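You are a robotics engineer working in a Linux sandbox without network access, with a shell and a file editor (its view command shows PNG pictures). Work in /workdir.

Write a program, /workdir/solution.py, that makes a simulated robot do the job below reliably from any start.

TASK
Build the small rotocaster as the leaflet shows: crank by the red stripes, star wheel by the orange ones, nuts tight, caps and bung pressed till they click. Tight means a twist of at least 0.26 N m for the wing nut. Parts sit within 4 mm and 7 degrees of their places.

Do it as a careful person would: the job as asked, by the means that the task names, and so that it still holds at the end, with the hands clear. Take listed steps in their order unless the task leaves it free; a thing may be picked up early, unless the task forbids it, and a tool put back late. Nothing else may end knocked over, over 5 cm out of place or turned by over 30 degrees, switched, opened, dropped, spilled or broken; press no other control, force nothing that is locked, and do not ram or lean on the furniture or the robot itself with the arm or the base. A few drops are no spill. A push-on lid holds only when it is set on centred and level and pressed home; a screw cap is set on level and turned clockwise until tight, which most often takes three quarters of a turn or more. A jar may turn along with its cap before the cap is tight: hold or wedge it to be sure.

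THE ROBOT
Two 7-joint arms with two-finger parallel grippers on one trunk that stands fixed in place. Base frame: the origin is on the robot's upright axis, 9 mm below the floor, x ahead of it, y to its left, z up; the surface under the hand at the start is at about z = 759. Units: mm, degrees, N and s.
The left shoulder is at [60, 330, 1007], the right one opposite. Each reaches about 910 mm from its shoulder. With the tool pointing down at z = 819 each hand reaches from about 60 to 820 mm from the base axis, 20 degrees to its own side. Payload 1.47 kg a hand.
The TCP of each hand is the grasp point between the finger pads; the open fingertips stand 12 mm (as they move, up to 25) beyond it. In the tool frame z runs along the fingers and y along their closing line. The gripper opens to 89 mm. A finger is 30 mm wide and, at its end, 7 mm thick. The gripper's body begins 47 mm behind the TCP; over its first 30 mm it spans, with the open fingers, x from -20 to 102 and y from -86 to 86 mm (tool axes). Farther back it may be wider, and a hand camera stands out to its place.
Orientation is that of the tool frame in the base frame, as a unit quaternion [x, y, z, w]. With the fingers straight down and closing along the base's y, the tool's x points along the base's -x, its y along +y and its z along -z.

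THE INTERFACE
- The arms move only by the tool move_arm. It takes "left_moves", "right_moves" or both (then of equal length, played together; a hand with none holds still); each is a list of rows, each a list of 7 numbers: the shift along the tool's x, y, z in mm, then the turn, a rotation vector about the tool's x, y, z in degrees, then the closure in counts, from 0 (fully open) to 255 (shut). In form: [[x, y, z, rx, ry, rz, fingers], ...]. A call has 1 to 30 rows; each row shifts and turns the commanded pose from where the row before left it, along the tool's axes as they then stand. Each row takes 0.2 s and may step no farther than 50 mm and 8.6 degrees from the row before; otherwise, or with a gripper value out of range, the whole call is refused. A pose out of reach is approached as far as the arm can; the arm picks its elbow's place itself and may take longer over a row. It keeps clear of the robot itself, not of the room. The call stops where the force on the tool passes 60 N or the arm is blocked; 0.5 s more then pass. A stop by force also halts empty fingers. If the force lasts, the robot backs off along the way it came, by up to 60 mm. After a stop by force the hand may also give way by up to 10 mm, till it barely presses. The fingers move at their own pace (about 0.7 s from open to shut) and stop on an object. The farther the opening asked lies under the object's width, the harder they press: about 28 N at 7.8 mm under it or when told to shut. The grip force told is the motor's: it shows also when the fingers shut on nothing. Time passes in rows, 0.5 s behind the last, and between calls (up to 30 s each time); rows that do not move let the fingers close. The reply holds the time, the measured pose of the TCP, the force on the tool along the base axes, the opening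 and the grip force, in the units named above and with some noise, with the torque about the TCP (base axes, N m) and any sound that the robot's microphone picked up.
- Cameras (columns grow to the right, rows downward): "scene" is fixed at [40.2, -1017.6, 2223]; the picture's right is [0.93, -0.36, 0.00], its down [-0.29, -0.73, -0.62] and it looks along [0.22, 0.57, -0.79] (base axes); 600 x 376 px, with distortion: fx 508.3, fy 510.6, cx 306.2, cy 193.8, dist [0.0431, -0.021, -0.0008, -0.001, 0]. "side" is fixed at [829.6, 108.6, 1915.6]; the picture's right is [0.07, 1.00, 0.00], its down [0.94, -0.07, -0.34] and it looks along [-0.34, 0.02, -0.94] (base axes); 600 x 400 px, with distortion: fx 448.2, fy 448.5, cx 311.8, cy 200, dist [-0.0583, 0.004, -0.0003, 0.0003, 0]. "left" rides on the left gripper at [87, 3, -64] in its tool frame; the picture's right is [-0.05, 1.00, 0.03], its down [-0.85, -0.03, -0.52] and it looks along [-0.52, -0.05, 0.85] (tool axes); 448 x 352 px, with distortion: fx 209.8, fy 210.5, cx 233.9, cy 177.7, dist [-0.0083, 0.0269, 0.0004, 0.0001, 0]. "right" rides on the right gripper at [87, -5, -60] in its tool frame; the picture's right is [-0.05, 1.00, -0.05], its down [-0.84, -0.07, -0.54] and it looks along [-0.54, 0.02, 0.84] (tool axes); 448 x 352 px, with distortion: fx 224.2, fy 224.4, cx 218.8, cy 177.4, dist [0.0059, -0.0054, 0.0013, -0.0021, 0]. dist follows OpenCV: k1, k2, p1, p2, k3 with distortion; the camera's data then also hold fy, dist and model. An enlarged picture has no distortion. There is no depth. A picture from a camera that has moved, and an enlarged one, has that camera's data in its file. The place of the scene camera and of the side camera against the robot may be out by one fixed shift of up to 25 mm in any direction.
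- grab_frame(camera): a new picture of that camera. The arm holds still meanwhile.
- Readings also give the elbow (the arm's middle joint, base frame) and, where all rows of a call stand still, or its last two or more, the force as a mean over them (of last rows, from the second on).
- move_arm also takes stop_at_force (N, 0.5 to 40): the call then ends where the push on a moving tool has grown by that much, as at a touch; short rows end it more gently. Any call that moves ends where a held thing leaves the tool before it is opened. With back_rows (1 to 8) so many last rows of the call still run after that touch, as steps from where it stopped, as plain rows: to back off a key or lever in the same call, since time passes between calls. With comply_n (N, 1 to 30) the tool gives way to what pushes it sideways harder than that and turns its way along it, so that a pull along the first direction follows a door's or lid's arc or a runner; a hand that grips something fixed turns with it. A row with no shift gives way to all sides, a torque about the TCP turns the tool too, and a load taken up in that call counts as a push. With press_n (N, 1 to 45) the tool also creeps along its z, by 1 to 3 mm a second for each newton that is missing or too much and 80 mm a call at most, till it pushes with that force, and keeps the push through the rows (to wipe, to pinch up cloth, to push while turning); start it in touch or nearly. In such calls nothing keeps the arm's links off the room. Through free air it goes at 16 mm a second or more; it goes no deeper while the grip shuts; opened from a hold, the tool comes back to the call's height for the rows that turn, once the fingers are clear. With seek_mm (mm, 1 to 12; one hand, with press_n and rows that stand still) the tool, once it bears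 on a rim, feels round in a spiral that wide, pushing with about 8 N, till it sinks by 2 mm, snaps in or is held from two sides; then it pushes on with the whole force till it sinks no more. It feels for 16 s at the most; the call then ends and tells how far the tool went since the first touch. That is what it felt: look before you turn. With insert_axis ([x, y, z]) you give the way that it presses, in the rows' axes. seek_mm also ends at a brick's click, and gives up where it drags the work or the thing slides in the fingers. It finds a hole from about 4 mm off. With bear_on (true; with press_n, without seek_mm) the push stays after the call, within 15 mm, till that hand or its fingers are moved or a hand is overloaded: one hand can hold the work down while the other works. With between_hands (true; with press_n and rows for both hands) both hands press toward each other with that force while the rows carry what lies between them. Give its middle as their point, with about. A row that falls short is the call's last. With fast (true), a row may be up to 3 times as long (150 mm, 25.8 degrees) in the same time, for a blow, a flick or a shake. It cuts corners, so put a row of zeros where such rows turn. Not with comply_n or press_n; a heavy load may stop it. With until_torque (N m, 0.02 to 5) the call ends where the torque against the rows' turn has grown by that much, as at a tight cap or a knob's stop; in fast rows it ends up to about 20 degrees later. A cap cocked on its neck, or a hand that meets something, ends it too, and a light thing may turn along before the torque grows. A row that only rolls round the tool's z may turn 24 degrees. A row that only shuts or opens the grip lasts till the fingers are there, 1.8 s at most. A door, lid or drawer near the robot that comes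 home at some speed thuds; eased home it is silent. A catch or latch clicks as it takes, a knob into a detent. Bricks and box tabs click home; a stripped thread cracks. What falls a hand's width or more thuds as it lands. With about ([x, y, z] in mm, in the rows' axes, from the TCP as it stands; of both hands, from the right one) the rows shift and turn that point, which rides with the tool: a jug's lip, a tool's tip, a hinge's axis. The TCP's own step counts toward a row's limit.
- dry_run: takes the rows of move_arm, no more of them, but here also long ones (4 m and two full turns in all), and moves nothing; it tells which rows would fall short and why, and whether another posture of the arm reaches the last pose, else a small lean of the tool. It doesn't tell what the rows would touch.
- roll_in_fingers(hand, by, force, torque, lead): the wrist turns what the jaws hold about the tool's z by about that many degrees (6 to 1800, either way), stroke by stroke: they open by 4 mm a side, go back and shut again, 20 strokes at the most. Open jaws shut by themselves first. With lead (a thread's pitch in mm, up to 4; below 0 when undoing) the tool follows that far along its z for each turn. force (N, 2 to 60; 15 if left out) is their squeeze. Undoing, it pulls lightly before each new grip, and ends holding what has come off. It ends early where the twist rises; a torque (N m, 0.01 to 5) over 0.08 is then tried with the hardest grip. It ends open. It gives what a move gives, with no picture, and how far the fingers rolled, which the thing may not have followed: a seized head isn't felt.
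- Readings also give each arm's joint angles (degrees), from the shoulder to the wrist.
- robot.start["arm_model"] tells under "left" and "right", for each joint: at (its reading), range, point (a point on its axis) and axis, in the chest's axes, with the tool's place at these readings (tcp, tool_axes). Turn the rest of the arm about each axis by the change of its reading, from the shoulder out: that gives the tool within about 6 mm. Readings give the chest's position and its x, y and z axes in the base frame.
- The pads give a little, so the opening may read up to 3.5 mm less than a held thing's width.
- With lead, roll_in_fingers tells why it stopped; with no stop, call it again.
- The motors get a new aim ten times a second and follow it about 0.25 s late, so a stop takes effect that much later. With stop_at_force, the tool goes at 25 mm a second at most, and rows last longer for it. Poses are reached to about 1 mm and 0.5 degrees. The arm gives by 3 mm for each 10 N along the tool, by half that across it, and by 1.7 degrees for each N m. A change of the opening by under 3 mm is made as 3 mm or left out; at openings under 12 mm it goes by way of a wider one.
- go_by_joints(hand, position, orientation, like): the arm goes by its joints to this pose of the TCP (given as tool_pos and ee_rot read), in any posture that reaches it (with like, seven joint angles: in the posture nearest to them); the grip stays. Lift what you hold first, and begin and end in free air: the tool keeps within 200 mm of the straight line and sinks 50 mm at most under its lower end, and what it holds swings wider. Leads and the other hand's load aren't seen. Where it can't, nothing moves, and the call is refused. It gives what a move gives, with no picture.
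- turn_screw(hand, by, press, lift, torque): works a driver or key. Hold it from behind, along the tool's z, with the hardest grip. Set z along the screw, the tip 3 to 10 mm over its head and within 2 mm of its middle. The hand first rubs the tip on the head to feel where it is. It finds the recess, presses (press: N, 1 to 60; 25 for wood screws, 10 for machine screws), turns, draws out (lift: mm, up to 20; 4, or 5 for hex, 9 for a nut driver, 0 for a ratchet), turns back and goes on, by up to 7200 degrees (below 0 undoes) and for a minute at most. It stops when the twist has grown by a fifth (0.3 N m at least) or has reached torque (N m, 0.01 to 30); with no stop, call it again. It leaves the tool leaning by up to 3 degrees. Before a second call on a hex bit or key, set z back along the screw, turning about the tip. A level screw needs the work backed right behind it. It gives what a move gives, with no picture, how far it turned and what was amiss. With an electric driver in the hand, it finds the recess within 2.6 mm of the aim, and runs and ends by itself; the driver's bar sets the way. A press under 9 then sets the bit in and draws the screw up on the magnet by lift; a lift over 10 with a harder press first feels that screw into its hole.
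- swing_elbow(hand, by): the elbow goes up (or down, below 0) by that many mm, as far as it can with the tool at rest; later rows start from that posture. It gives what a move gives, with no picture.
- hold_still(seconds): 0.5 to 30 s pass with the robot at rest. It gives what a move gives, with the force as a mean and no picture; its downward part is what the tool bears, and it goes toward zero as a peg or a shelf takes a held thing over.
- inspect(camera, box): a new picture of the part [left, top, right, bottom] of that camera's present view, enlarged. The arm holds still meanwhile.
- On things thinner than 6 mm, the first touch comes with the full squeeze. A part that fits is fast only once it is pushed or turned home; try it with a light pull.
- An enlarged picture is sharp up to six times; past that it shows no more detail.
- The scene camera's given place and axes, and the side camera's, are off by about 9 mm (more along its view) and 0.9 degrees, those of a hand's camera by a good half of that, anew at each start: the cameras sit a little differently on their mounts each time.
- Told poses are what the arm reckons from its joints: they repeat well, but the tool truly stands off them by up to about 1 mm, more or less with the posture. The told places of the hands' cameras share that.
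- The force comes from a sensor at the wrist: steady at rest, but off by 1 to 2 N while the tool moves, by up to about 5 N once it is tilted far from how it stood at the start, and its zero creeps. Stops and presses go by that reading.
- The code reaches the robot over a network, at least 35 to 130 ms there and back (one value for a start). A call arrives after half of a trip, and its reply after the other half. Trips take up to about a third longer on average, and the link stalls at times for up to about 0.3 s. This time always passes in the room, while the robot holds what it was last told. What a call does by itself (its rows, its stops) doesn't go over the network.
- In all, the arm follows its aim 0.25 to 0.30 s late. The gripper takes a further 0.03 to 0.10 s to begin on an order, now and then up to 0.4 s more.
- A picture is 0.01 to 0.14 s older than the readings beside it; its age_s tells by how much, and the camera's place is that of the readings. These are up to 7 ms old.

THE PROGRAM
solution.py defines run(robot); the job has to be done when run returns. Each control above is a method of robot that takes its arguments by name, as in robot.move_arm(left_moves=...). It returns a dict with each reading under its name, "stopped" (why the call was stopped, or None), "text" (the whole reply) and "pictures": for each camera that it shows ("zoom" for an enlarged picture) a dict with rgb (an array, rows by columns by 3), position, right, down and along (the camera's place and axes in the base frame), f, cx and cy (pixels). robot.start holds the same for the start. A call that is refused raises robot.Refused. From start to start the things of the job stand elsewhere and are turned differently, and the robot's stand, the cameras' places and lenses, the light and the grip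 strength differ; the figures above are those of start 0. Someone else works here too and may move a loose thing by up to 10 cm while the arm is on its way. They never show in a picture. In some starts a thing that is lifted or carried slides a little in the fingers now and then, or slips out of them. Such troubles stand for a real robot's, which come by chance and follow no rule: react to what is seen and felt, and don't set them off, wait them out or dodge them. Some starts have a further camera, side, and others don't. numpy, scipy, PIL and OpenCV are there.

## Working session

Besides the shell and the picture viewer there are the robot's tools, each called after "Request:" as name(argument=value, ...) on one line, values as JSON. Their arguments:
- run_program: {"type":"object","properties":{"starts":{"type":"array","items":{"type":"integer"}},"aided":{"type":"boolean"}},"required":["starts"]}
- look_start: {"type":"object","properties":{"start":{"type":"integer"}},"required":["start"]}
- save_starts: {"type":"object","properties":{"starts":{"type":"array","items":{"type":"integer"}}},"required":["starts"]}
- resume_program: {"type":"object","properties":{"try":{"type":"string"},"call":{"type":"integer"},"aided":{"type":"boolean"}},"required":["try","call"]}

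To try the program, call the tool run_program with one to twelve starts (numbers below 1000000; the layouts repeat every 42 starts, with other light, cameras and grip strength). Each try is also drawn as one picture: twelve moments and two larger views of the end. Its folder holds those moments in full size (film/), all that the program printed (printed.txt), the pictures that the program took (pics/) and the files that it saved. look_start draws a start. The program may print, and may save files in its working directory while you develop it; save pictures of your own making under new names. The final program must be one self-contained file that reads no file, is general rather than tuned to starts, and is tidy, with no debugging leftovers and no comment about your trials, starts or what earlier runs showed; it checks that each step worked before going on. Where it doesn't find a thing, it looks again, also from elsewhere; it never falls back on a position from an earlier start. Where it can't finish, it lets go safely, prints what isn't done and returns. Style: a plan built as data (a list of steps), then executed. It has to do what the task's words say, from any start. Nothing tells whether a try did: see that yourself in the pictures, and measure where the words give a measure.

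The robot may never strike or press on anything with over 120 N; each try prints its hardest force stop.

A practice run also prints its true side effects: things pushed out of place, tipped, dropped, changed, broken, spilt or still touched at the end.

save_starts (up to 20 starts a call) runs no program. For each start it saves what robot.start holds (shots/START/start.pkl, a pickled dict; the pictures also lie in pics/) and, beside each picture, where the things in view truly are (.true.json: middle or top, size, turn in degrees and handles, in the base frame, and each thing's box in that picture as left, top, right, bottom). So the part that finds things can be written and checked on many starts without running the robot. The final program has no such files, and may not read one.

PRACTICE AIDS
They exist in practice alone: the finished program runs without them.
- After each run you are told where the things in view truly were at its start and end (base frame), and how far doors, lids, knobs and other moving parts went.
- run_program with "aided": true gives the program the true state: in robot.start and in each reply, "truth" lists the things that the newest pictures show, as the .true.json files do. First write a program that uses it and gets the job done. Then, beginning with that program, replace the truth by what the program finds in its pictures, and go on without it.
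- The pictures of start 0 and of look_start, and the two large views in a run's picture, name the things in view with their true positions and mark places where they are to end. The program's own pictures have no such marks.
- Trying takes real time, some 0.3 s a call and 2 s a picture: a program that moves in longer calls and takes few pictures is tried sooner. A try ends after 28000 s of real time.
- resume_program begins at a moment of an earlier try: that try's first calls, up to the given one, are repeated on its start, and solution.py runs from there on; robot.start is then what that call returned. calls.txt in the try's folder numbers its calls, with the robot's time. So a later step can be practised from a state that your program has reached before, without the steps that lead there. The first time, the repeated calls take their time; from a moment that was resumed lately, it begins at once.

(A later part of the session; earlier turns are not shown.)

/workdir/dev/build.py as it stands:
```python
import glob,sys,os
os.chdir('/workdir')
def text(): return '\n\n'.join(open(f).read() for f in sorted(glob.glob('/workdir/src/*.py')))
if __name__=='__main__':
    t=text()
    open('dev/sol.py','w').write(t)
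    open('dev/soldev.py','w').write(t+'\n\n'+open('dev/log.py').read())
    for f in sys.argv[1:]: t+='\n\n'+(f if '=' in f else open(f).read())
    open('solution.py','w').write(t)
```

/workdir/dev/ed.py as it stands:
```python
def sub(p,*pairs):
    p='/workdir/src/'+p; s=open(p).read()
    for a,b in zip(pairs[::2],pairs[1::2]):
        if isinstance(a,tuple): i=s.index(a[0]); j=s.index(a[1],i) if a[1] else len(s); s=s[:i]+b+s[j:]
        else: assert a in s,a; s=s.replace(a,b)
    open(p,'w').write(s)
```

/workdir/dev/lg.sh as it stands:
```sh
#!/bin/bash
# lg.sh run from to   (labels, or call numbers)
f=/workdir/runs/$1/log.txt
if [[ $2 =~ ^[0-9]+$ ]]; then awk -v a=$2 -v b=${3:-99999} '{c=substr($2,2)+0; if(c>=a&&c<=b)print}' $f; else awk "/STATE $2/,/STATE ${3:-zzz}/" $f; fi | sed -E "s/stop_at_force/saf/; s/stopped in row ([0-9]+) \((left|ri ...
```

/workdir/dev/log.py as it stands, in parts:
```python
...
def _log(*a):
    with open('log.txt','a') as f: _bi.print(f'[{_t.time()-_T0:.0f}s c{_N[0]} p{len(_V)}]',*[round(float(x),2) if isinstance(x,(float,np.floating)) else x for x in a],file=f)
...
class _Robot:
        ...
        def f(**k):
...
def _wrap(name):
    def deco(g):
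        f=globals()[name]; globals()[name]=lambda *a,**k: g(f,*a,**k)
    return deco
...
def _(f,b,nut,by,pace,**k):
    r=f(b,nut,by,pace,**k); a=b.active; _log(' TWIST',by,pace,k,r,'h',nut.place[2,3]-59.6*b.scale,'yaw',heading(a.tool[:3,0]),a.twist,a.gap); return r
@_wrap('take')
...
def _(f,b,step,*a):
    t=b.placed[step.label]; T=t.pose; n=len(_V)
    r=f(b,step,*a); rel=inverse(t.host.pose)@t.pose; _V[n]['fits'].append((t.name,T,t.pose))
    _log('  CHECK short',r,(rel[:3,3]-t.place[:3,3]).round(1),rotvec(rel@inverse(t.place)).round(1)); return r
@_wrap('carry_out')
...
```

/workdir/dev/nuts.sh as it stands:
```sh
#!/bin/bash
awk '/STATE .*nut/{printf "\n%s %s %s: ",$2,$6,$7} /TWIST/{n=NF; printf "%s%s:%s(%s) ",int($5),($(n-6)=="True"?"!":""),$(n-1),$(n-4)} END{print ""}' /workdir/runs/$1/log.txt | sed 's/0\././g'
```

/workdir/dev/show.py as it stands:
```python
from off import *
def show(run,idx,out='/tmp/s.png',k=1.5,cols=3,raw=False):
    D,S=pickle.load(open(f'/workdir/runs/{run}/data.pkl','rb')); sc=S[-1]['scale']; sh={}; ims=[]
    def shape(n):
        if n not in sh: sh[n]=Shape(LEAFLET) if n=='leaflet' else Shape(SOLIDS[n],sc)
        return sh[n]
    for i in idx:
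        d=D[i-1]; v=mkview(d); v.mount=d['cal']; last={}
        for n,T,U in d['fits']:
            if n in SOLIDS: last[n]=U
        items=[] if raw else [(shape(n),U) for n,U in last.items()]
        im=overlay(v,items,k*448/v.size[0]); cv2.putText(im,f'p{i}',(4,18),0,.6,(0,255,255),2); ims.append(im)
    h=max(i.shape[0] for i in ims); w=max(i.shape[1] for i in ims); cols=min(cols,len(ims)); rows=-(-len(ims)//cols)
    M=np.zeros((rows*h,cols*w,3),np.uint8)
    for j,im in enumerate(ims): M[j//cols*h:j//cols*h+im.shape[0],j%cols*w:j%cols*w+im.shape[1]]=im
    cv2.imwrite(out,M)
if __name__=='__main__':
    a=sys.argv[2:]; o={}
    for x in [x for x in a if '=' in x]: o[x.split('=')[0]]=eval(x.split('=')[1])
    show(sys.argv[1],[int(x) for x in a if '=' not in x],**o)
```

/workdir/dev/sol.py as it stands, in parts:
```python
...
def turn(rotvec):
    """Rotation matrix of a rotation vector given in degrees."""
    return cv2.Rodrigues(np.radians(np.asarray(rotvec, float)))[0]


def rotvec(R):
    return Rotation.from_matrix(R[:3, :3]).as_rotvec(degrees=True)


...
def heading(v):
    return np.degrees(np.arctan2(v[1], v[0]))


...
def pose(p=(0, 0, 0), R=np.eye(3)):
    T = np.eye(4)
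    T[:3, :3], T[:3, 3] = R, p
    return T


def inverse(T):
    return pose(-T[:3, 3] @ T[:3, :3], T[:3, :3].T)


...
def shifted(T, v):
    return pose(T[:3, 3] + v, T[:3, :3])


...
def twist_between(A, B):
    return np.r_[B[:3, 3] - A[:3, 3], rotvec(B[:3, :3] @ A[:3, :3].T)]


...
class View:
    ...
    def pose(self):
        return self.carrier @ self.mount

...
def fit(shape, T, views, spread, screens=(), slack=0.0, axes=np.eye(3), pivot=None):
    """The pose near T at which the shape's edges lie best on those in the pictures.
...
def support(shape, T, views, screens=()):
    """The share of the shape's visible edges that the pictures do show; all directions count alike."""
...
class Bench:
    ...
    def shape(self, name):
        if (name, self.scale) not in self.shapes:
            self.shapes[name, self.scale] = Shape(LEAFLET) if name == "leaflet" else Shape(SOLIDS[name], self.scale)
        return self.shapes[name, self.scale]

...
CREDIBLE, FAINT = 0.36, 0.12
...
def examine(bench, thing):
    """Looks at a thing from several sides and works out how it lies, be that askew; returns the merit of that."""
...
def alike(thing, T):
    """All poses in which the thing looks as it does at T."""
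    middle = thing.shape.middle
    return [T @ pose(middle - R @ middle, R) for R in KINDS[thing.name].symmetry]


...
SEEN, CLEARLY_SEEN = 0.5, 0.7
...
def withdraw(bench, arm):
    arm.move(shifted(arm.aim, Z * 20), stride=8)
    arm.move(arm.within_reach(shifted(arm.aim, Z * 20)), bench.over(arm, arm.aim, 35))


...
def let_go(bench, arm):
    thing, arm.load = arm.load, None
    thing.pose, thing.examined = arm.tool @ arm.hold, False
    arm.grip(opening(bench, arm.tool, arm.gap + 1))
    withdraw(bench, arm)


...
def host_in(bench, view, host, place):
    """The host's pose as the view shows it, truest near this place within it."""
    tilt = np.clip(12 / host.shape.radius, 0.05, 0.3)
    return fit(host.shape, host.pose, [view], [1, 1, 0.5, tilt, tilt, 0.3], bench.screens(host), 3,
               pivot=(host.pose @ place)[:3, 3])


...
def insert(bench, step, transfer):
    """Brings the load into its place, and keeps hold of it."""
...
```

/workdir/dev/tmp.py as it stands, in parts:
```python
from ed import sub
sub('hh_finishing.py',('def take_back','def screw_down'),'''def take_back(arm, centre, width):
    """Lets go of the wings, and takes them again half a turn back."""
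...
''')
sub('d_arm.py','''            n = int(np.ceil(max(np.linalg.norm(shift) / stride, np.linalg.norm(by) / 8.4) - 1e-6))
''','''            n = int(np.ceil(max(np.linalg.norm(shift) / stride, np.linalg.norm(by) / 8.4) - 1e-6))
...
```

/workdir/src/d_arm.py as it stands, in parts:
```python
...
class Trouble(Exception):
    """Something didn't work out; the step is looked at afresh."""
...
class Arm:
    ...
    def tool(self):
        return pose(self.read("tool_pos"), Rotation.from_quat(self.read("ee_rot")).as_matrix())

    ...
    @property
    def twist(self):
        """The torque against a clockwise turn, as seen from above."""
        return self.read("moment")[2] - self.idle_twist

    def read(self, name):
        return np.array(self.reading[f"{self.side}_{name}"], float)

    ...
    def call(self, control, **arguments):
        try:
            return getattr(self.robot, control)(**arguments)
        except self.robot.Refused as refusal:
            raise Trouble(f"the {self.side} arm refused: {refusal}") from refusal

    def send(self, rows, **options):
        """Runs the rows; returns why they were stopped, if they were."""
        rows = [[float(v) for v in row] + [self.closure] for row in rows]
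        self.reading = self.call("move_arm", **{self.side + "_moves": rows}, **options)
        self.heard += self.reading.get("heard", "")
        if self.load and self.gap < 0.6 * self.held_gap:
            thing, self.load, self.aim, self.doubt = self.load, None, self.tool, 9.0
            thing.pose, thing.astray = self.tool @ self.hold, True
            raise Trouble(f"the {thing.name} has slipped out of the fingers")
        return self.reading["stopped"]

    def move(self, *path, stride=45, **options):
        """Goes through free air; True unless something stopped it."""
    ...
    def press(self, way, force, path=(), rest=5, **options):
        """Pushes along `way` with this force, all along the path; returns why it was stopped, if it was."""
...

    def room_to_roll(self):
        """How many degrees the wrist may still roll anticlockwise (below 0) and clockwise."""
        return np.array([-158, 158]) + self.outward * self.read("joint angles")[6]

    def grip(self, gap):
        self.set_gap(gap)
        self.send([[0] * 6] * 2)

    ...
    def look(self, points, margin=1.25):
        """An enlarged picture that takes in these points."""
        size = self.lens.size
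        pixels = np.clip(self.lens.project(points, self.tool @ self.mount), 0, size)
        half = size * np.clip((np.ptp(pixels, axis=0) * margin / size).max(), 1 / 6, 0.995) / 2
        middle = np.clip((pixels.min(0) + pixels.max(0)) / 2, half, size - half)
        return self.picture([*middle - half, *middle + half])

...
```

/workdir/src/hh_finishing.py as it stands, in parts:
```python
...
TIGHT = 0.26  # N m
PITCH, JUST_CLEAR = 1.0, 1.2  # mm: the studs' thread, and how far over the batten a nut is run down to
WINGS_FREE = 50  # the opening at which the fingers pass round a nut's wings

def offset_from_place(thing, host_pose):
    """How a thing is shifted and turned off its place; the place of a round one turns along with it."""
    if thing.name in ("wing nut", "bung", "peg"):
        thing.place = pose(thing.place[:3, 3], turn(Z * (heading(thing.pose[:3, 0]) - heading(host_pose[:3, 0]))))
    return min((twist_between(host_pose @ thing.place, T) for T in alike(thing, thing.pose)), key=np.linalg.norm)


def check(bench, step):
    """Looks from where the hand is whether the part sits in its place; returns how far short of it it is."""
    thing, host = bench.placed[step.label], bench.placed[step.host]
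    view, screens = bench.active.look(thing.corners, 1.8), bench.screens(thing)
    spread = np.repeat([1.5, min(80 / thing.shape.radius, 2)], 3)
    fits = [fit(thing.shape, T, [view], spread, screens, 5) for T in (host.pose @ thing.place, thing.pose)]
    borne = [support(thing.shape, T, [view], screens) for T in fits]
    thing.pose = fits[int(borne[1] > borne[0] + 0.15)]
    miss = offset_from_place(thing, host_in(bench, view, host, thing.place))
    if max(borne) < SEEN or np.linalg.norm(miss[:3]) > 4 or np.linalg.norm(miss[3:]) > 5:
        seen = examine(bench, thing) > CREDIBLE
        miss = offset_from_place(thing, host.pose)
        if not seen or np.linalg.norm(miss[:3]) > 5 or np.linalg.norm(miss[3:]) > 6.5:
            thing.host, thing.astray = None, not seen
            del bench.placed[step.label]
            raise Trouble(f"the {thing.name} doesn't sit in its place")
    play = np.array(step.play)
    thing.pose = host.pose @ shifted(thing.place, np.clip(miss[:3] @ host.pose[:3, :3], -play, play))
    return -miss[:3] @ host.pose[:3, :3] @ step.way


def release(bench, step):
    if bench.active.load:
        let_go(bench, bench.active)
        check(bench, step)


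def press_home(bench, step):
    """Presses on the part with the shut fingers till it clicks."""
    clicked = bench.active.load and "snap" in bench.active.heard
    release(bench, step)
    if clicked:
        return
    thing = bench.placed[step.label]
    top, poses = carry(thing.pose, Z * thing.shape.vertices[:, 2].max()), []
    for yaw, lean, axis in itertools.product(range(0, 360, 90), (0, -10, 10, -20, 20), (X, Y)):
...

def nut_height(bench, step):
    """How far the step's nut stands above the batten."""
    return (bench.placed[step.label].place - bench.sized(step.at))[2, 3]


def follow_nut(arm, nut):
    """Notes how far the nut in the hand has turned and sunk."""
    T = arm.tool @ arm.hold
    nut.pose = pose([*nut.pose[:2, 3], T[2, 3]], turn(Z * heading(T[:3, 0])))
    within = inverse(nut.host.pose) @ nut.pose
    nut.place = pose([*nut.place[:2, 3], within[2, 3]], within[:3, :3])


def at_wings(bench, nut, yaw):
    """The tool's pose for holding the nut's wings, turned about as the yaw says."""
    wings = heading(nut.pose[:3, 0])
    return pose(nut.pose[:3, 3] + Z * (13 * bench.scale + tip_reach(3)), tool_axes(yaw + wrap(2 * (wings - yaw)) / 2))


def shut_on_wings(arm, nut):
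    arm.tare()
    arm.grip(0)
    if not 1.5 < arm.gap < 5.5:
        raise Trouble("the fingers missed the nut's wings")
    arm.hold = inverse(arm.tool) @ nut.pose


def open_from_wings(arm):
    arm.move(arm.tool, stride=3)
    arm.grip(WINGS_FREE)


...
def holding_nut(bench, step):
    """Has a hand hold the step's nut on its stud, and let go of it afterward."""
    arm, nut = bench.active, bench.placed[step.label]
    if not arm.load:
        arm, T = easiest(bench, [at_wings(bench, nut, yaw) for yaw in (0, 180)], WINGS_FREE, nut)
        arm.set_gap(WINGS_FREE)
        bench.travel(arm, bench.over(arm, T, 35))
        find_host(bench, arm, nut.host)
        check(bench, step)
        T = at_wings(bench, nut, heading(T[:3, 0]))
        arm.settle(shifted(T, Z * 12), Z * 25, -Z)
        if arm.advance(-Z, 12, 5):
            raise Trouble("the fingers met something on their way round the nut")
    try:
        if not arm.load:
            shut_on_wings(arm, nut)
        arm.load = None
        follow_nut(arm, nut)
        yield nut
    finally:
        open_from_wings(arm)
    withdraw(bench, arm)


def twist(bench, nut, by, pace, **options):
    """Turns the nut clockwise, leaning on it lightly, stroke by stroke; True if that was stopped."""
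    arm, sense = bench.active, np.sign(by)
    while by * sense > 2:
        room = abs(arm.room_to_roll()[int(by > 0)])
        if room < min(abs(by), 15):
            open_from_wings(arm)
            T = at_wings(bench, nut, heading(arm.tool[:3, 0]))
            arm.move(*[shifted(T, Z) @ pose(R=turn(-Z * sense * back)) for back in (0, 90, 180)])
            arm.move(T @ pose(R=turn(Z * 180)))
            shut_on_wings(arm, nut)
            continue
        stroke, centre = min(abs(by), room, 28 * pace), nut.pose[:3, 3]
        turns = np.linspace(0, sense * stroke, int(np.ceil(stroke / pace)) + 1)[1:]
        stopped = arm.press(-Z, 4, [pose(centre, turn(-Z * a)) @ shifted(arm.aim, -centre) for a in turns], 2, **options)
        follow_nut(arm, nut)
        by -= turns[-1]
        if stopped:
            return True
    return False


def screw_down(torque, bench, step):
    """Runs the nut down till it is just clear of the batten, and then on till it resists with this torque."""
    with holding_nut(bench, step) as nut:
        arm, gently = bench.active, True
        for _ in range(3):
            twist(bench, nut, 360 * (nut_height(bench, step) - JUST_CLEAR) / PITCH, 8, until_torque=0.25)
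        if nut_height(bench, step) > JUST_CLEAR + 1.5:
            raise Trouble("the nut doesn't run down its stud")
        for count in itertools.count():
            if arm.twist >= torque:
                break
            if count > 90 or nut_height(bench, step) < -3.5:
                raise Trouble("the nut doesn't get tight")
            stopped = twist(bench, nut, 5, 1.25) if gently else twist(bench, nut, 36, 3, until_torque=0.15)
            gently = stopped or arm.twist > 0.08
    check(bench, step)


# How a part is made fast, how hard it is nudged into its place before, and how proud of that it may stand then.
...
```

```bash
cd /workdir && python3 - <<'E'
import sys; sys.path.insert(0,'dev')
from ed import sub
sub('hh_finishing.py',('def offset_from_place','def press_home'),'''def offset_from_place(thing, host_pose):
    """How a thing is shifted and turned off its place, in the host's axes; a round one's place turns with it."""
    within = inverse(host_pose) @ thing.pose
    if thing.name in ("wing nut", "bung", "peg"):
        thing.place = pose(thing.place[:3, 3], turn(Z * heading(within[:3, 0])))
    return min((twist_between(thing.place, T) for T in alike(thing, within)), key=np.linalg.norm)


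def check(bench, step, proud=0):
    """Looks whether the part sits in its place, or at most `proud` mm short of it, and notes where it is."""
    thing, host = bench.placed[step.label], bench.placed[step.host]

    def measure(host_pose):
        shift, tilt = offset_from_place(thing, host_pose).reshape(2, 3)
        excused = step.way * np.clip(shift @ step.way, -proud, 0)
        return excused, shift - excused, np.linalg.norm(tilt)

    view, screens = bench.active.look(thing.corners, 1.8), bench.screens(thing)
    spread = np.repeat([1.5, min(80 / thing.shape.radius, 2)], 3)
    starts = host.pose @ shifted(thing.place, measure(host.pose)[0]), thing.pose
    fits = [fit(thing.shape, T, [view], spread, screens, 5) for T in starts]
    borne = [support(thing.shape, T, [view], screens) for T in fits]
    thing.pose = fits[int(borne[1] > borne[0] + 0.15)]
    excused, shift, tilt = measure(host_in(bench, view, host, thing.place))
    if max(borne) < SEEN or np.linalg.norm(shift) > 4 or tilt > 5:
        seen = examine(bench, thing) > CREDIBLE
        excused, shift, tilt = measure(host.pose)
        if not seen or np.linalg.norm(shift) > 5 or tilt > 6.5:
            thing.host, thing.astray = None, not seen
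            del bench.placed[step.label]
            raise Trouble(f"the {thing.name} doesn't sit in its place")
    play = np.array(step.play)
    thing.pose = host.pose @ shifted(thing.place, excused + np.clip(shift, -play, play))


def release(bench, step, proud=0):
    if bench.active.load:
        let_go(bench, bench.active)
        check(bench, step, proud)


''','''    release(bench, step)
    if clicked''','''    release(bench, step, 0 if clicked else FINISHES[step.finish].proud)
    if clicked''',
'''    starts = host.pose @ shifted(thing.place, measure(host.pose)[0]), thing.pose
''','''    excused = measure(host.pose)[0]
    starts = host.pose @ shifted(thing.place, excused), thing.pose
''',
('def nut_height','def at_wings'),'''def nut_height(nut):
    """How far the nut stands above the batten."""
    return (nut.pose - nut.host.pose @ nut.place)[2, 3]


''',
'''    arm.hold = inverse(arm.tool) @ nut.pose
''','',
'''        check(bench, step)
        T = at_wings''','''        check(bench, step, STUD_END)
        T = at_wings''',
'''        follow_nut(arm, nut)
        yield nut
    finally:
        open_from_wings(arm)
    withdraw(bench, arm)
''','''        yield nut
    finally:
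        open_from_wings(arm)
    withdraw(bench, arm)
    check(bench, step, STUD_END)
''',
('def twist(',None),'''def twist(bench, nut, by, pace, **options):
    """Turns the nut clockwise, leaning on it lightly, stroke by stroke; True if that was stopped."""
    arm, sense = bench.active, np.sign(by)
    while by * sense > 2:
        room = arm.room_to_roll(sense)
        if room < min(abs(by), 15):
            open_from_wings(arm)
            T = at_wings(bench, nut, heading(arm.tool[:3, 0]))
            arm.move(*[shifted(T, Z) @ pose(R=turn(-Z * sense * back)) for back in (0, 90, 180)])
            arm.move(T @ pose(R=turn(Z * 180)))
            shut_on_wings(arm, nut)
            room += 180
        stroke, centre = min(abs(by), room, 28 * pace), nut.pose[:3, 3]
        turns = np.linspace(0, sense * stroke, int(np.ceil(stroke / pace)) + 1)[1:]
        stopped = arm.press(-Z, 4, [pose(centre, turn(-Z * a)) @ shifted(arm.aim, -centre) for a in turns], 2, **options)
        sunk = sense * (room - arm.room_to_roll(sense)) * PITCH / 360
        nut.pose, by = pose(centre - Z * sunk, turn(Z * heading(arm.tool[:3, 0]))), by - turns[-1]
        if stopped:
            return True
    return False


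def screw_down(bench, step, torque=-np.inf, back_off=0):
    """Runs the nut down till it is just clear of the batten, and then on till it resists with this torque."""
    with holding_nut(bench, step) as nut:
        arm, gently = bench.active, True
        for _ in range(3):
            if nut_height(nut) > JUST_CLEAR + 1:
                twist(bench, nut, 360 * (nut_height(nut) - JUST_CLEAR) / PITCH, 8, until_torque=0.25)
        if nut_height(nut) > JUST_CLEAR + 2.5:
            raise Trouble("the nut doesn't run down its stud")
        for count in itertools.count():
            if arm.twist >= torque:
                break
            if count > 90 or nut_height(nut) < -3:
                raise Trouble("the nut doesn't get tight")
            stopped = twist(bench, nut, 4.5, 1.2) if gently else twist(bench, nut, 36, 3, until_torque=0.15)
            gently = stopped or arm.twist > 0.08
        twist(bench, nut, -back_off, 8)


# How a part is made fast, how hard it is nudged into its place before, and how proud of that it may stand then.
# One nut alone tips the batten: so the first is only run down, and the second backed off from its first touch,
# before they are tightened in turn.
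Finish = collections.namedtuple("Finish", "action nudge proud")
FINISHES = {"set": Finish(release, 7, 2), "push": Finish(release, 7, 2.5),
            "click": Finish(press_home, 6, 3.8), "plug": Finish(press_home, 8, 8),
            "run down": Finish(screw_down, 4, 8),
            "touch down": Finish(functools.partial(screw_down, torque=0.45 * TIGHT, back_off=80), 4, 8),
            "tighten": Finish(functools.partial(screw_down, torque=1.5 * TIGHT), 4, 8)}
''',
'PITCH, JUST_CLEAR = 1.0, 1.2  # mm: the studs\' thread, and how far over the batten a nut is run down to',
'PITCH, STUD_END = 1.0, 9  # the studs\' thread, and how far they stand over the batten\nJUST_CLEAR = 1.2  # how far over the batten a nut is run down to')
sub('d_arm.py',('    def room_to_roll','    def grip('),'''    def room_to_roll(self, sense):
        """How many degrees the wrist may still roll clockwise (+1) or the other way (-1)."""
        return 158 + sense * self.outward * self.read("joint angles")[6]

''','''            return getattr(self.robot, control)(**arguments)
        except self.robot.Refused as refusal:
            raise Trouble(f"the {self.side} arm refused: {refusal}") from refusal
''','''            reply = getattr(self.robot, control)(**arguments)
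        except self.robot.Refused as refusal:
            raise Trouble(f"the {self.side} arm refused: {refusal}") from refusal
        self.heard += reply.get("heard") or ""
        return reply
''','''        self.heard += self.reading.get("heard", "")
''','')
sub('i_plan.py','"snug"','"touch down"')
s=open('dev/log.py').read()
s=s.replace("nut.place[2,3]-59.6*b.scale","nut_height(nut)")
s=s.replace("_log('  CHECK short',r,(rel[:3,3]-t.place[:3,3]).round(1),rotvec(rel@inverse(t.place)).round(1)); return r","_log('  CHECK',_M[0].round(1))\n_M=[0]\n@_wrap('offset_from_place')\ndef _(f,*a): _M[0]=f(*a); return _M[0]")
open('dev/log.py','w').write(s)
E
sed -n '/^def at_wings/,/^def twist/p' src/hh_finishing.py; python3 dev/build.py dev/log.py "_LIMIT=9000"; python3 -c "import solution"
```

```text
def at_wings(bench, nut, yaw):
    """The tool's pose for holding the nut's wings, turned about as the yaw says."""
    wings = heading(nut.pose[:3, 0])
    return pose(nut.pose[:3, 3] + Z * (13 * bench.scale + tip_reach(3)), tool_axes(yaw + wrap(2 * (wings - yaw)) / 2))


def shut_on_wings(arm, nut):
    arm.tare()
    arm.grip(0)
    if not 1.5 < arm.gap < 5.5:
        raise Trouble("the fingers missed the nut's wings")


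def open_from_wings(arm):
    arm.move(arm.tool, stride=3)
    arm.grip(WINGS_FREE)


@contextlib.contextmanager
def holding_nut(bench, step):
    """Has a hand hold the step's nut on its stud, and let go of it afterward."""
    arm, nut = bench.active, bench.placed[step.label]
    if not arm.load:
        arm, T = easiest(bench, [at_wings(bench, nut, yaw) for yaw in (0, 180)], WINGS_FREE, nut)
        arm.set_gap(WINGS_FREE)
        bench.travel(arm, bench.over(arm, T, 35))
        find_host(bench, arm, nut.host)
        check(bench, step, STUD_END)
        T = at_wings(bench, nut, heading(T[:3, 0]))
        arm.settle(shifted(T, Z * 12), Z * 25, -Z)
        if arm.advance(-Z, 12, 5):
            raise Trouble("the fingers met something on their way round the nut")
    try:
        if not arm.load:
            shut_on_wings(arm, nut)
        arm.load = None
        yield nut
    finally:
        open_from_wings(arm)
    withdraw(bench, arm)
    check(bench, step, STUD_END)


def twist(bench, nut, by, pace, **options):
```

Request:
run_program(starts=[1,3])

```text
start 1: the program ran to its end; ended at 1909 s after 1072 calls; force stops 0; side effects: none; picture: runs/024_start1/film.png
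truly, at the start (base frame, mm): caster base board middle [493.0, 49.0, 780.0], turned -176.0 degrees; upright middle [761.0, -223.0, 842.0], turned 167.0 degrees; frame rest middle [283.0, 529.0, 821.0], turned -141.0 degrees; upright middle [747.0, -286.0, 842.0], turned 167.0 degrees; frame rest middle [384.0, 608.0, 821.0], turned 81.0 degrees; striker peg middle [276.0, -259.0, 782.0], turned -90.0 degrees; outer frame middle [629.0, 454.0, 772.0], turned -178.0 degrees; inner frame middle [355.0, 375.0, 794.0], turned 16.0 degrees; star wheel middle [733.0, -350.0, 800.0], turned 77.0 degrees; crank middle [433.0, -187.0, 767.0], turned -134.0 degrees; lower mould half middle [478.0, -514.0, 772.0], turned 158.0 degrees; upper mould half middle [659.0, -547.0, 769.0], turned 8.0 degrees; clamp batten middle [371.0, -364.0, 763.0], turned -169.0 degrees; black bearing cap middle [562.0, -234.0, 768.0], turned -59.0 degrees; black bearing cap middle [335.0, -277.0, 765.0], turned 166.0 degrees; blue bearing cap middle [627.0, -267.0, 765.0], turned -7.0 degrees
truly, at the end (base frame, mm): caster base board middle [494.0, 49.0, 780.0], turned -176.0 degrees; upright middle [633.0, 58.0, 843.0], turned -86.0 degrees; frame rest middle [499.0, -24.0, 831.0], turned -176.0 degrees; upright middle [354.0, 40.0, 843.0], turned -86.0 degrees; frame rest middle [490.0, 122.0, 831.0], turned -176.0 degrees; striker peg middle [470.0, 47.0, 790.0], turned 93.0 degrees; outer frame middle [484.0, 48.0, 910.0], turned -176.0 degrees; inner frame middle [495.0, 59.0, 932.0], turned -177.0 degrees; star wheel middle [489.0, 154.0, 913.0], turned 3.0 degrees; crank middle [311.0, 66.0, 912.0], turned -176.0 degrees; lower mould half middle [495.0, 48.0, 915.0], turned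 -177.0 degrees; upper mould half middle [495.0, 48.0, 936.0], turned 4.0 degrees; clamp batten middle [495.0, 48.0, 954.0], turned -176.0 degrees; black bearing cap middle [354.0, 40.0, 922.0], turned -87.0 degrees; black bearing cap middle [633.0, 58.0, 922.0], turned 93.0 degrees; blue bearing cap middle [501.0, -35.0, 922.0], turned -176.0 degrees
c362 plain-side upright's cap: the black cap isn't where it was
c402 plain-side upright's cap: the right hand can't get down to its place
c570 crank: the crank met something on its way down
c576 crank: the crank has slipped out of the fingers
c625 star wheel: the star wheel has slipped out of the fingers
c1071 The rotocaster is built.
c1071 real 1998 cpu 104 pics 180

start 3: the program ran to its end; ended at 1523 s after 1105 calls; force stops 0; side effects: none; picture: runs/024_start3/film.png
truly, at the start (base frame, mm): caster base board middle [459.0, 39.0, 764.0], turned -7.0 degrees; upright middle [691.0, -285.0, 818.0], turned 175.0 degrees; frame rest middle [305.0, 370.0, 799.0], turned -97.0 degrees; upright middle [685.0, -341.0, 818.0], turned 175.0 degrees; frame rest middle [455.0, 379.0, 799.0], turned 126.0 degrees; striker peg middle [536.0, -431.0, 766.0], turned 38.0 degrees; outer frame middle [700.0, 437.0, 757.0], turned 63.0 degrees; inner frame middle [464.0, 249.0, 776.0], turned 85.0 degrees; star wheel middle [771.0, -408.0, 764.0], turned 103.0 degrees; crank middle [489.0, -181.0, 752.0], turned 95.0 degrees; lower mould half middle [380.0, -652.0, 757.0], turned 37.0 degrees; upper mould half middle [721.0, -121.0, 754.0], turned -43.0 degrees; clamp batten middle [480.0, -285.0, 749.0], turned -98.0 degrees; black bearing cap middle [396.0, -306.0, 751.0], turned 133.0 degrees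; black bearing cap middle [553.0, -369.0, 751.0], turned 22.0 degrees; blue bearing cap middle [605.0, -403.0, 753.0], turned -93.0 degrees
truly, at the end (base frame, mm): caster base board middle [444.0, 33.0, 764.0], turned -8.0 degrees; upright middle [691.0, -285.0, 818.0], turned 175.0 degrees; frame rest middle [305.0, 370.0, 799.0], turned -97.0 degrees; upright middle [685.0, -341.0, 818.0], turned 175.0 degrees; frame rest middle [455.0, 379.0, 799.0], turned 126.0 degrees; striker peg middle [362.0, -145.0, 766.0], turned -53.0 degrees; outer frame middle [700.0, 437.0, 757.0], turned 63.0 degrees; inner frame middle [464.0, 249.0, 776.0], turned 85.0 degrees; star wheel middle [771.0, -408.0, 764.0], turned 103.0 degrees; crank middle [489.0, -181.0, 752.0], turned 95.0 degrees; lower mould half middle [380.0, -652.0, 757.0], turned 37.0 degrees; upper mould half middle [721.0, -121.0, 754.0], turned -43.0 degrees; clamp batten middle [480.0, -285.0, 749.0], turned -98.0 degrees; black bearing cap middle [396.0, -306.0, 751.0], turned 133.0 degrees; black bearing cap middle [553.0, -369.0, 751.0], turned 22.0 degrees; blue bearing cap middle [605.0, -403.0, 753.0], turned -93.0 degrees
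c192 peg: the peg won't go in
c343 peg: the peg won't go in
c487 peg: the peg won't go in
c643 peg: the peg won't go in
c772 peg: the peg won't go in
c928 peg: the peg won't go in
c1093 peg: the peg won't go in
c1105 Not done: peg, orange-side rest, plain-side rest, red-side upright, plain-side upright, outer frame, inner frame, red-side upright's cap, plain-side upright's cap, orange-side frame cap, plain-side frame cap, crank, star wheel, lower mould, upper mould, batten, first wing nut, second wing nut, first wing nut, second wing nut, first wing nut, bung
c1105 real 1083 cpu 72 pics 199
```

View /workdir/runs/024_start1/film.png

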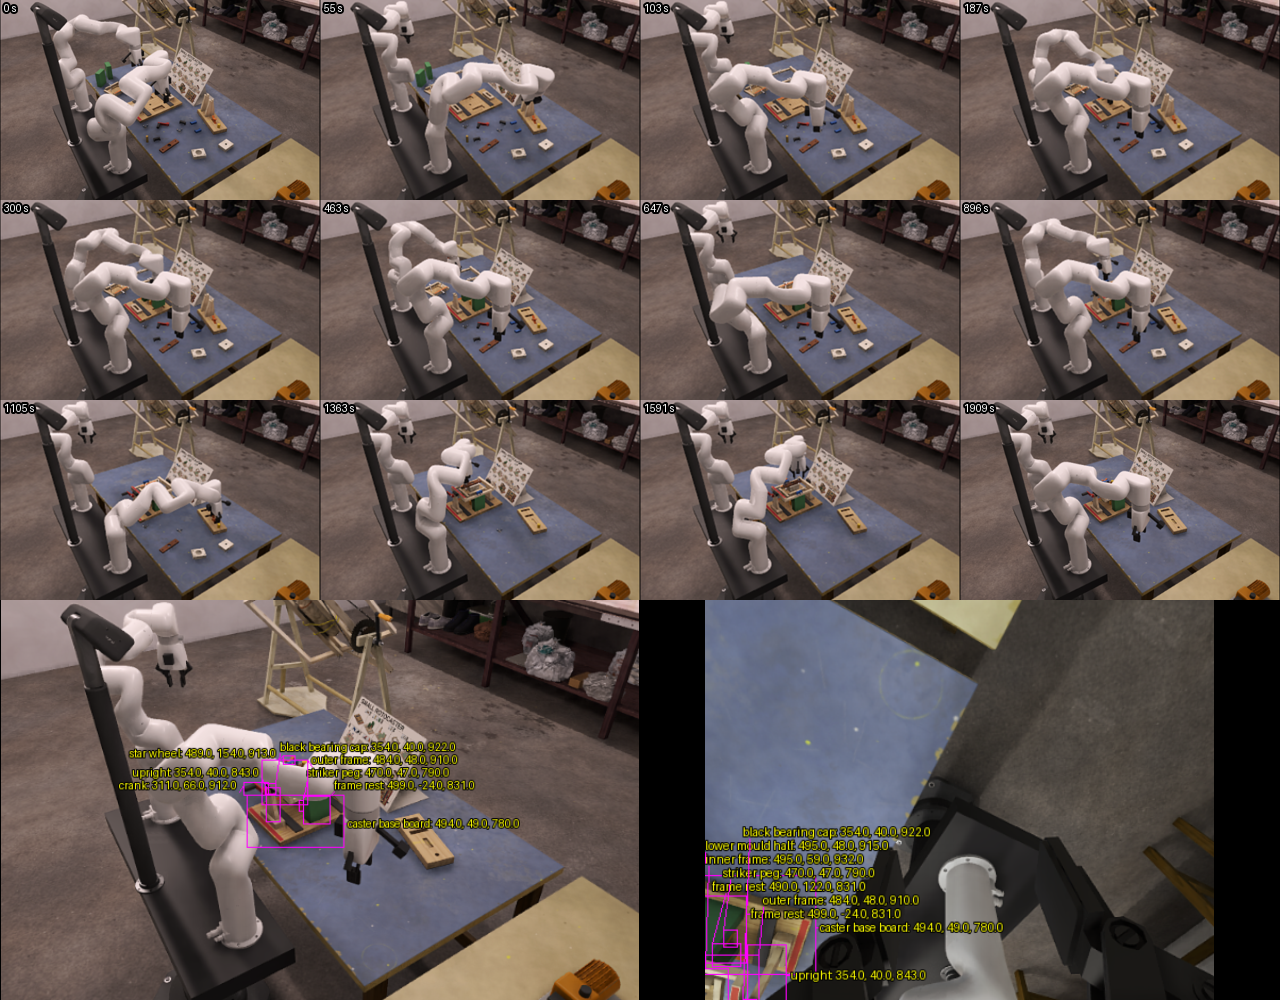

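```bash
cd /workdir && dev/lg.sh 024_start3 30 90 | grep -v go_b | cut -c1-140 | head -50
```

```text
[c64 p24] surveyed .93 743.91 []
[c69 p25] blue [6.33 50.87]
[c69 p25] leaflet (black cap, blue cap)
[c70 p26] == STATE peg
[c70 p26] take peg right .08 [0, 0] w 13.05 [536. -432. 766.]
[c72 p27] sight peg [-.5 -.2 .] [-. -. -.6] sup .86
[c81 p28] hand peg [1.3 .2 -1.] [-.3 .3 -.] sup .91
[c82 p29] sight board [-.2 .3 .] [-. -. -.] sup .86
[c86 p30] hand peg [.2 . -.] [-.1 -. .] sup .93
[c86 p30] host board [. -.1 -.5] [-. -. .] sup .94
[c88 p30] r {saf: 3} TOUCH [477.9 36.4 797.5] F [.8 .3 .4] M [-.05 .01 .01] g 12.8
[c89 p30] r {p6} [478.1 36.5 797.5] F [-1.4 -2.1 6.] M [-.07 .11 .02] g 12.8
[c89 p30] SHORT .41
[c90 p30] r {p1} [477.9 36.3 797.5] F [.3 .1 .1] M [-.01 .02 .] g 12.8
```

```bash
cd /workdir && dev/lg.sh 024_start3 91 125 | grep -v "go_b\|{p1}\|saf" | cut -c1-140 | head -24; cd dev; python3 show.py 024_start3 30 31 32 k=1.2
```

```text
[c92 p31] hand peg [. -. -.] [. . .] sup .82
[c92 p31] host board [-.8 -.5 -.2] [-. -. .] sup .94
[c94 p32] hand peg [.1 -. -.1] [.1 . -.] sup .92
[c94 p32] host board [-.9 -.3 -.4] [-. -. .] sup .94
[c97 p32] r {p6} [476.9 37.1 797.4] F [.5 -1.2 2.5] M [-.06 -.04 .01] g 12.8
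[c101 p32] r {p6} [477.2 37. 797.4] F [-1.9 -2.1 5.7] M [-.1 .08 .01] g 12.8
[c101 p32] SHORT .52
[c104 p33] hand peg [-. . .] [. . .] sup .78
[c104 p33] host board [-1.7 -.7 -.1] [-. -. .1] sup .94
[c106 p34] hand peg [. . -.1] [. . -.] sup .92
[c106 p34] host board [-1.9 -.5 -.1] [-. -. .1] sup .95
[c109 p34] r {p6} [475.7 37.4 810.5] F [-.4 -1.7 6.2] M [.02 .07 .01] g 12.8
[c109 p34] SHORT 13.98
[c113 p35] hand peg [. -. -.1] [. -.1 .] sup .92
[c113 p35] host board [-2. -.5 -.1] [-. -. .1] sup .95
[c118 p35] r {p6} [477.4 37.3 797.2] F [-1.6 -3.1 6.7] M [-.08 .03 .02] g 12.8
[c118 p35] SHORT .68
[c121 p36] hand peg [-. -. .] [. . .] sup .85
[c121 p36] host board [-2.3 -.5 -.2] [-. -. .1] sup .94
[c123 p37] hand peg [.1 -. -.1] [.1 -.1 .] sup .92
[c123 p37] host board [-2.1 -.6 -.2] [-. -. .1] sup .94
```

View /tmp/s.png

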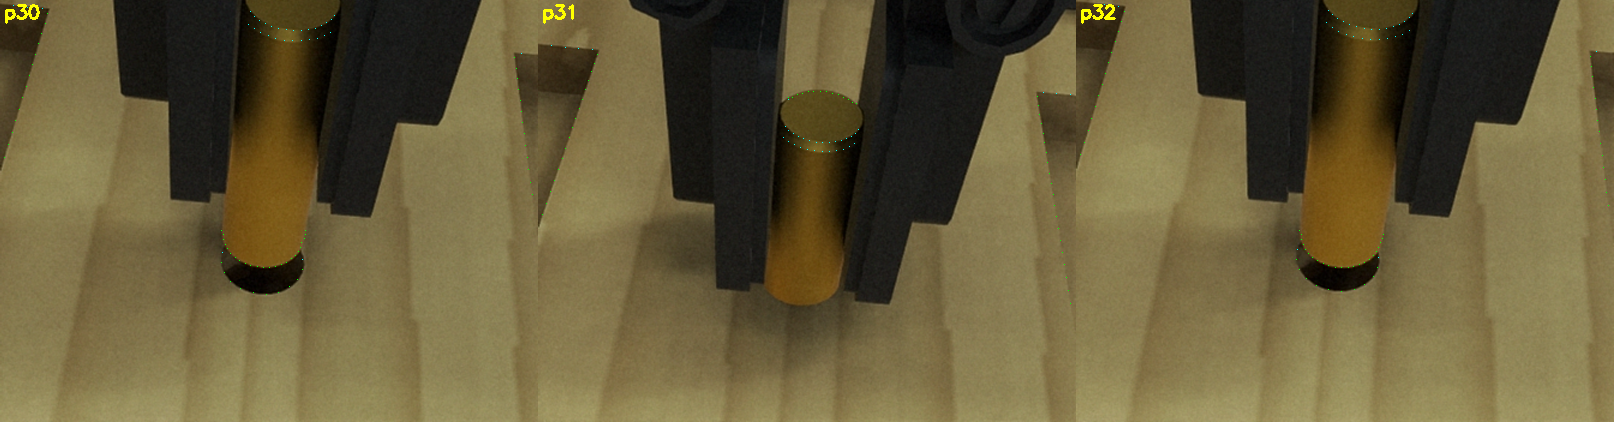

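```bash
cd /workdir && cat dev/sv.py; sed -n '/^def covered/,/^def blind/p' src/cc_spotting.py; grep -n "exposure(" src/*.py; ls runs | grep -c 008_; cd dev; (time python3 sv.py 0 2 7 13) 2>&1 | cut -c1-330 | tail -8
```

```text
from off import *
for a in sys.argv[1:]:
    r,k=map(int,a.split(':')); b,V=load(r,k,0); views=[v for v in V[:24] if v.name=='wide']; t=time.time()
    b.things[:]=[x for x in b.things if x.name in('board','leaflet')]; find_rack(b,views); o=[]
    for n in KINDS:
        acc=[];rej=0
        for s,T in candidates(b,n,views,False):
            if s>CREDIBLE and is_new(b,n,T): b.add(n,T); acc.append(round(100*s))
            elif all(np.linalg.norm(carry(T,b.shape(n).middle)-x.middle)>25 for x in b.named(n)): rej=max(rej,round(100*s))
        o.append(f'{n[:4]}{acc}{rej or ""}'.replace(' ',''))
    print(a,round(time.time()-t),missing(b),*o)
def covered(view, screens):
    """The pixels that show any of the screens."""
    canvas = np.zeros(view.size[::-1], np.uint8)
    for shape, T in screens:
        key = (shape, T.tobytes(), view.mount.tobytes())
        if key not in view.outlines:
            pixels = np.clip(view.project(carry(T, shape.vertices)), -5000, 5000)
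            ahead = (carry(T, shape.vertices) - view.eye) @ view.pose[:3, 2] > 0
            view.outlines[key] = [hull(pixels[span]) for span in shape.spans if ahead[span].any()]
        for outline in view.outlines[key]:
            cv2.fillConvexPoly(canvas, outline, 1, shift=3)
    return cv2.dilate(canvas, np.ones((5, 5))) > 0


def blind(view, screens):
src/cc_spotting.py:152:def exposure(view, shape, T, screens):
src/cc_spotting.py:168:        weight, in_front = exposure(view, shape, T, screens)
src/f_survey.py:262:        plain = [view for view in views if exposure(view, thing.shape, thing.pose, screens)[0] > 0.4]
src/h_handling.py:33:    plain, in_front = exposure(view, thing.shape, pads @ within, screens)
src/h_handling.py:41:                   + 0.004 * slack + 0.3 * max(plain - exposure(view, thing.shape, T, screens)[0], 0))
4
  File "/workdir/dev/sv.py", line 3, in <module>
    r,k=map(int,a.split(':')); b,V=load(r,k,0); views=[v for v in V[:24] if v.name=='wide']; t=time.time()
    ^^^
ValueError: not enough values to unpack (expected 2, got 1)

real	0m0.399s
user	0m0.512s
sys	0m0.052s
```

```bash
cd /workdir && dev/lg.sh 024_start1 356 410 | grep -v "go_b\|{p1}" | cut -c1-170 | head -40; echo ....; dev/lg.sh 024_start1 545 660 | grep -v "go_b\|{p1}" | cut -c1-150 | head -70
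```

```text
[c357 p79] host upright [-1.2 . -.2] [.1 . .1] sup .66
[c357 p79] CHECK [-.1 1.2 .8 .1 -.3 .1]
[c357 p79] == STATE plain-side uprights cap
[c357 p79] take black cap left 2.1 [0, 0] w 41.46 [335. -277. 765.]
[c362 p80] sight black cap [-3.4 -3.9 -.] [. -. -5.1] sup .24
[c362 p80] PRINT plain-side uprights cap: the black cap isnt where it was
[c364 p80] (state)
[c371 p82] cand black cap False (0.64, [362, -302, 765]) (0.63, [362, -302, 765]) (0.5, [375, -275, 765]) (0.45, [367, -293, 757])
[c371 p82] take black cap left 2.76 [0, 0] w 41.46 [367. -293. 765.]
[c379 p83] sight black cap [-1.5 .6 -.] [. -. -2.7] sup .86
[c386 p83] set_down [456. 260. 771.]
[c388 p84] hand black cap [-.8 .1 .4] [.1 1. -.1] sup .85
[c391 p84] l {saf: 2.5} TOUCH [444.8 259.8 785.5] F [-.2 -.2 .3] M [.01 -.02 .] g 42.0
[c394 p84] take black cap right 23.07 [60, 30] w 41.46 [445. 260. 765.]
[c397 p84] r {} {right hand out of reach, approached as far as the arm can: row 29 (row 29: the arm would meet the other arm; short by 19.0 mm and 1.0 degrees)} [428.4 24
[c402 p84] r {} {right hand out of reach, approached as far as the arm can: row 1 (row 1: the arm would meet the other arm; short by 38.0 mm and .0 degrees)} [430.7 259.8
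[c402 p84] PRINT plain-side uprights cap: the right hand cant get down to its place
[c404 p84] (state)
[c404 p84] take black cap right 22.67 [60, 30] w 41.46 [445. 260. 765.]
[c405 p84] r {} {right hand out of reach, approached as far as the arm can: row 3 (row 3: the arm would meet the other arm; short by 14.0 mm and .0 degrees)} [429.9 259.9
[c407 p85] sight black cap [.6 -.3 1.] [-.5 -. .3] sup .88
....
[c548 p107] r {saf: 4} TOUCH [498.1 -36.1 958.2] F [-.8 1.1 .8] M [-.19 -.11 -.01] g .0
[c549 p107] r {p11} {heard: snap} [498.6 -36.1 957.2] F [-4.8 -1.9 12.6] M [-.27 .04 .02] g .0
[c555 p108] host outer frame [.4 1.1 .2] [-. . .2] sup .8
[c555 p108] CHECK [-1. -.1 1.6 .2 .1 -.]
[c555 p108] == STATE crank
[c555 p108] take crank right .37 [0, 0] w 19.12 [434. -188. 767.]
[c557 p109] sight crank [.2 -.1 .] [. -. -.1] sup .74
[c566 p110] hand crank [-.5 .4 .3] [-.1 -.5 .3] sup .68
[c567 p111] sight outer frame [3.7 .3 .] [-. -. .1] sup .71
[c570 p111] r {saf: 4} TOUCH [278.1 91.5 945.7] F [-1.4 1.1 .7] M [-.24 -.16 -.06] g 18.8
[c570 p111] PRINT crank: the crank met something on its way down
[c572 p111] set_down [382. 308. 773.]
[c576 p111] r {} stopped in row 2 (right hand): the held thing left the tool; the commanded pose is now the measured one [418.1 251.2 838.1] F [-.9 1.
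[c576 p111] PRINT crank: the crank has slipped out of the fingers
[c578 p111] (state)
[c589 p114] cand crank False (0.61, [392, 282, 767])
[c589 p114] take crank left .37 [0, 0] w 19.12 [425. 258. 767.]
[c591 p115] sight crank [1. -.7 -.] [-. -. .6] sup .72
[c600 p116] hand crank [-1. . -.2] [-. 1.4 .1] sup .89
[c601 p117] sight outer frame [1.8 -.2 -.] [-. -. -.1] sup .8
[c605 p118] hand crank [.1 .1 -.1] [-. .4 -.1] sup .83
[c605 p118] host outer frame [.7 .5 -.8] [. -. -.] sup .73
[c608 p118] l {saf: 3} TOUCH [299.6 92.4 933.3] F [-.6 -.3 -3.2] M [.16 .07 -.01] g 18.8
[c609 p118] l {p7} [301. 92.5 932.3] F [-5.8 -.2 -2.4] M [.15 .18 -.26] g 18.8
[c609 p118] SHORT -4.12
[c612 p119] hand crank [.1 . .1] [-.2 .1 -.1] sup .78
[c612 p119] host outer frame [2.1 -1.5 .9] [-. . .2] sup .43
[c612 p119] (state)
[c616 p120] host outer frame [-2.4 .8 -.4] [-. -. .] sup .74
[c616 p120] CHECK [1. -.1 -.8 2.8 -.3 .1]
[c616 p120] == STATE star wheel
[c616 p120] take star wheel right 2.98 [8, 7] w 45.54 [733. -351. 800.]
[c620 p121] sight star wheel [-.4 -.9 -.1] [-.2 . 1.1] sup .84
[c625 p121] r {} stopped in row 5 (right hand): the held thing left the tool; the commanded pose is now the measured one [709.8 -291.2 903.9] F [-1.4 
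[c625 p121] PRINT star wheel: the star wheel has slipped out of the fingers
[c627 p121] (state)
[c633 p124] cand star wheel False (0.54, [652, -281, 765]) (0.25, [658, -287, 780]) (0.24, [648, -290, 780]) (0.24, [651, -293, 780])
[c633 p124] take star wheel right 26.14 [53, 37] w 45.54 [652. -281. 765.]
[c636 p125] sight star wheel [.2 -2.7 .2] [-. -. .] sup .61
[c648 p126] hand star wheel [-.7 .4 .] [-.2 -.1 .2] sup .64
[c649 p127] sight inner frame [-1.5 -1. 1.2] [.2 -. .2] sup .92
[c653 p128] hand star wheel [-.9 -.1 1.] [-. .4 .1] sup .73
[c653 p128] host inner frame [-1.2 -.1 .6] [-. . -.1] sup .89
[c656 p128] r {p8} [488.9 128.6 943.1] F [-1.9 6.7 -.5] M [.03 -.19 -.17] g 46.5
[c656 p128] SHORT -4.98
[c657 p128] r {p2} [490. 129.2 942.] F [-2. 2.6 -.4] M [-.08 -.19 -.19] g 46.5
[c659 p129] hand star wheel [-.6 -. .7] [. .5 -.] sup .8
[c659 p129] host inner frame [.6 -.2 -.] [-. -. -.1] sup .87
[c659 p129] (state)
```

```bash
cd /workdir/dev && (time python3 sv.py 24:1 24:3 18:0 17:4) 2>&1 | cut -c1-330 | tail -8; python3 show.py 024_start1 110 111 117 118 119 120 k=1.2; grep -A3 "^570 " ../runs/024_start1/texts.txt | cut -c1-400; ./nuts.sh 024_start1
```

```text
24:1 15 [] oute[59]17 inne[63] rest[78,74]28 upri[67,48] bung[68] batt[60] cran[57] star[54] uppe[60]52 lowe[59]24 peg[65] blue[69,67] blac[69,65]12 wing[46,38]27
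24:3 13 [] oute[66] inne[61] rest[79,78]32 upri[73,72] bung[82] batt[63] cran[59] star[46]9 uppe[67]60 lowe[65]33 peg[61] blue[65,63] blac[66,65]15 wing[47,42]36
18:0 14 [] oute[59] inne[63] rest[78,74]16 upri[78,66] bung[83] batt[53]15 cran[64] star[54]9 uppe[72]61 lowe[66]25 peg[61] blue[68,68] blac[66,63]34 wing[59,48]35
17:4 18 [] oute[62]21 inne[61]18 rest[74,73] upri[69,56] bung[61] batt[66] cran[62] star[40]16 uppe[76]47 lowe[55]28 peg[47]10 blue[73,71] blac[72,60]4 wing[43,37]27

real	1m1.893s
user	1m8.362s
sys	0m0.484s
570 move_arm {'stop_at_force': 4} 
 clock: 1001.6
left_tool_pos: [259.8, 620.1, 1120.1]
left_ee_rot: [0.879, 0.476, 0.001, 0.0]

c747 first wing: 1794:.01(1.2) 0:.01(1.2) 
c846 second wing: 1795:.02(1.2) 4:.02(1.19) 36:.02(1.09) 36:.03(1.0) 36!:-.11(.92) 4:.13(.91) -80:-.02(1.12) 
c943 first wing: 4:.02(-.01) 36:.01(-.11) 36:.03(-.21) 36!:-.1(-.3) 4:.15(-.32) 4:.16(-.33) 4:.19(-.35) 4:.3(-.36) 4:.32(-.37) 4:.38(-.38) 4:.44(-.39) 0:.44(-.39) 
c970 second wing: 4:.04(.38) 36:.13(.28) 4:.16(.27) 4:.21(.26) 4:.22(.25) 4:.26(.23) 4:.3(.22) 4:.32(.21) 4:.36(.2) 4:.4(.19) 0:.4(.19) 
c992 first wing: 4:.65(.43) 0:.65(.43) 
```

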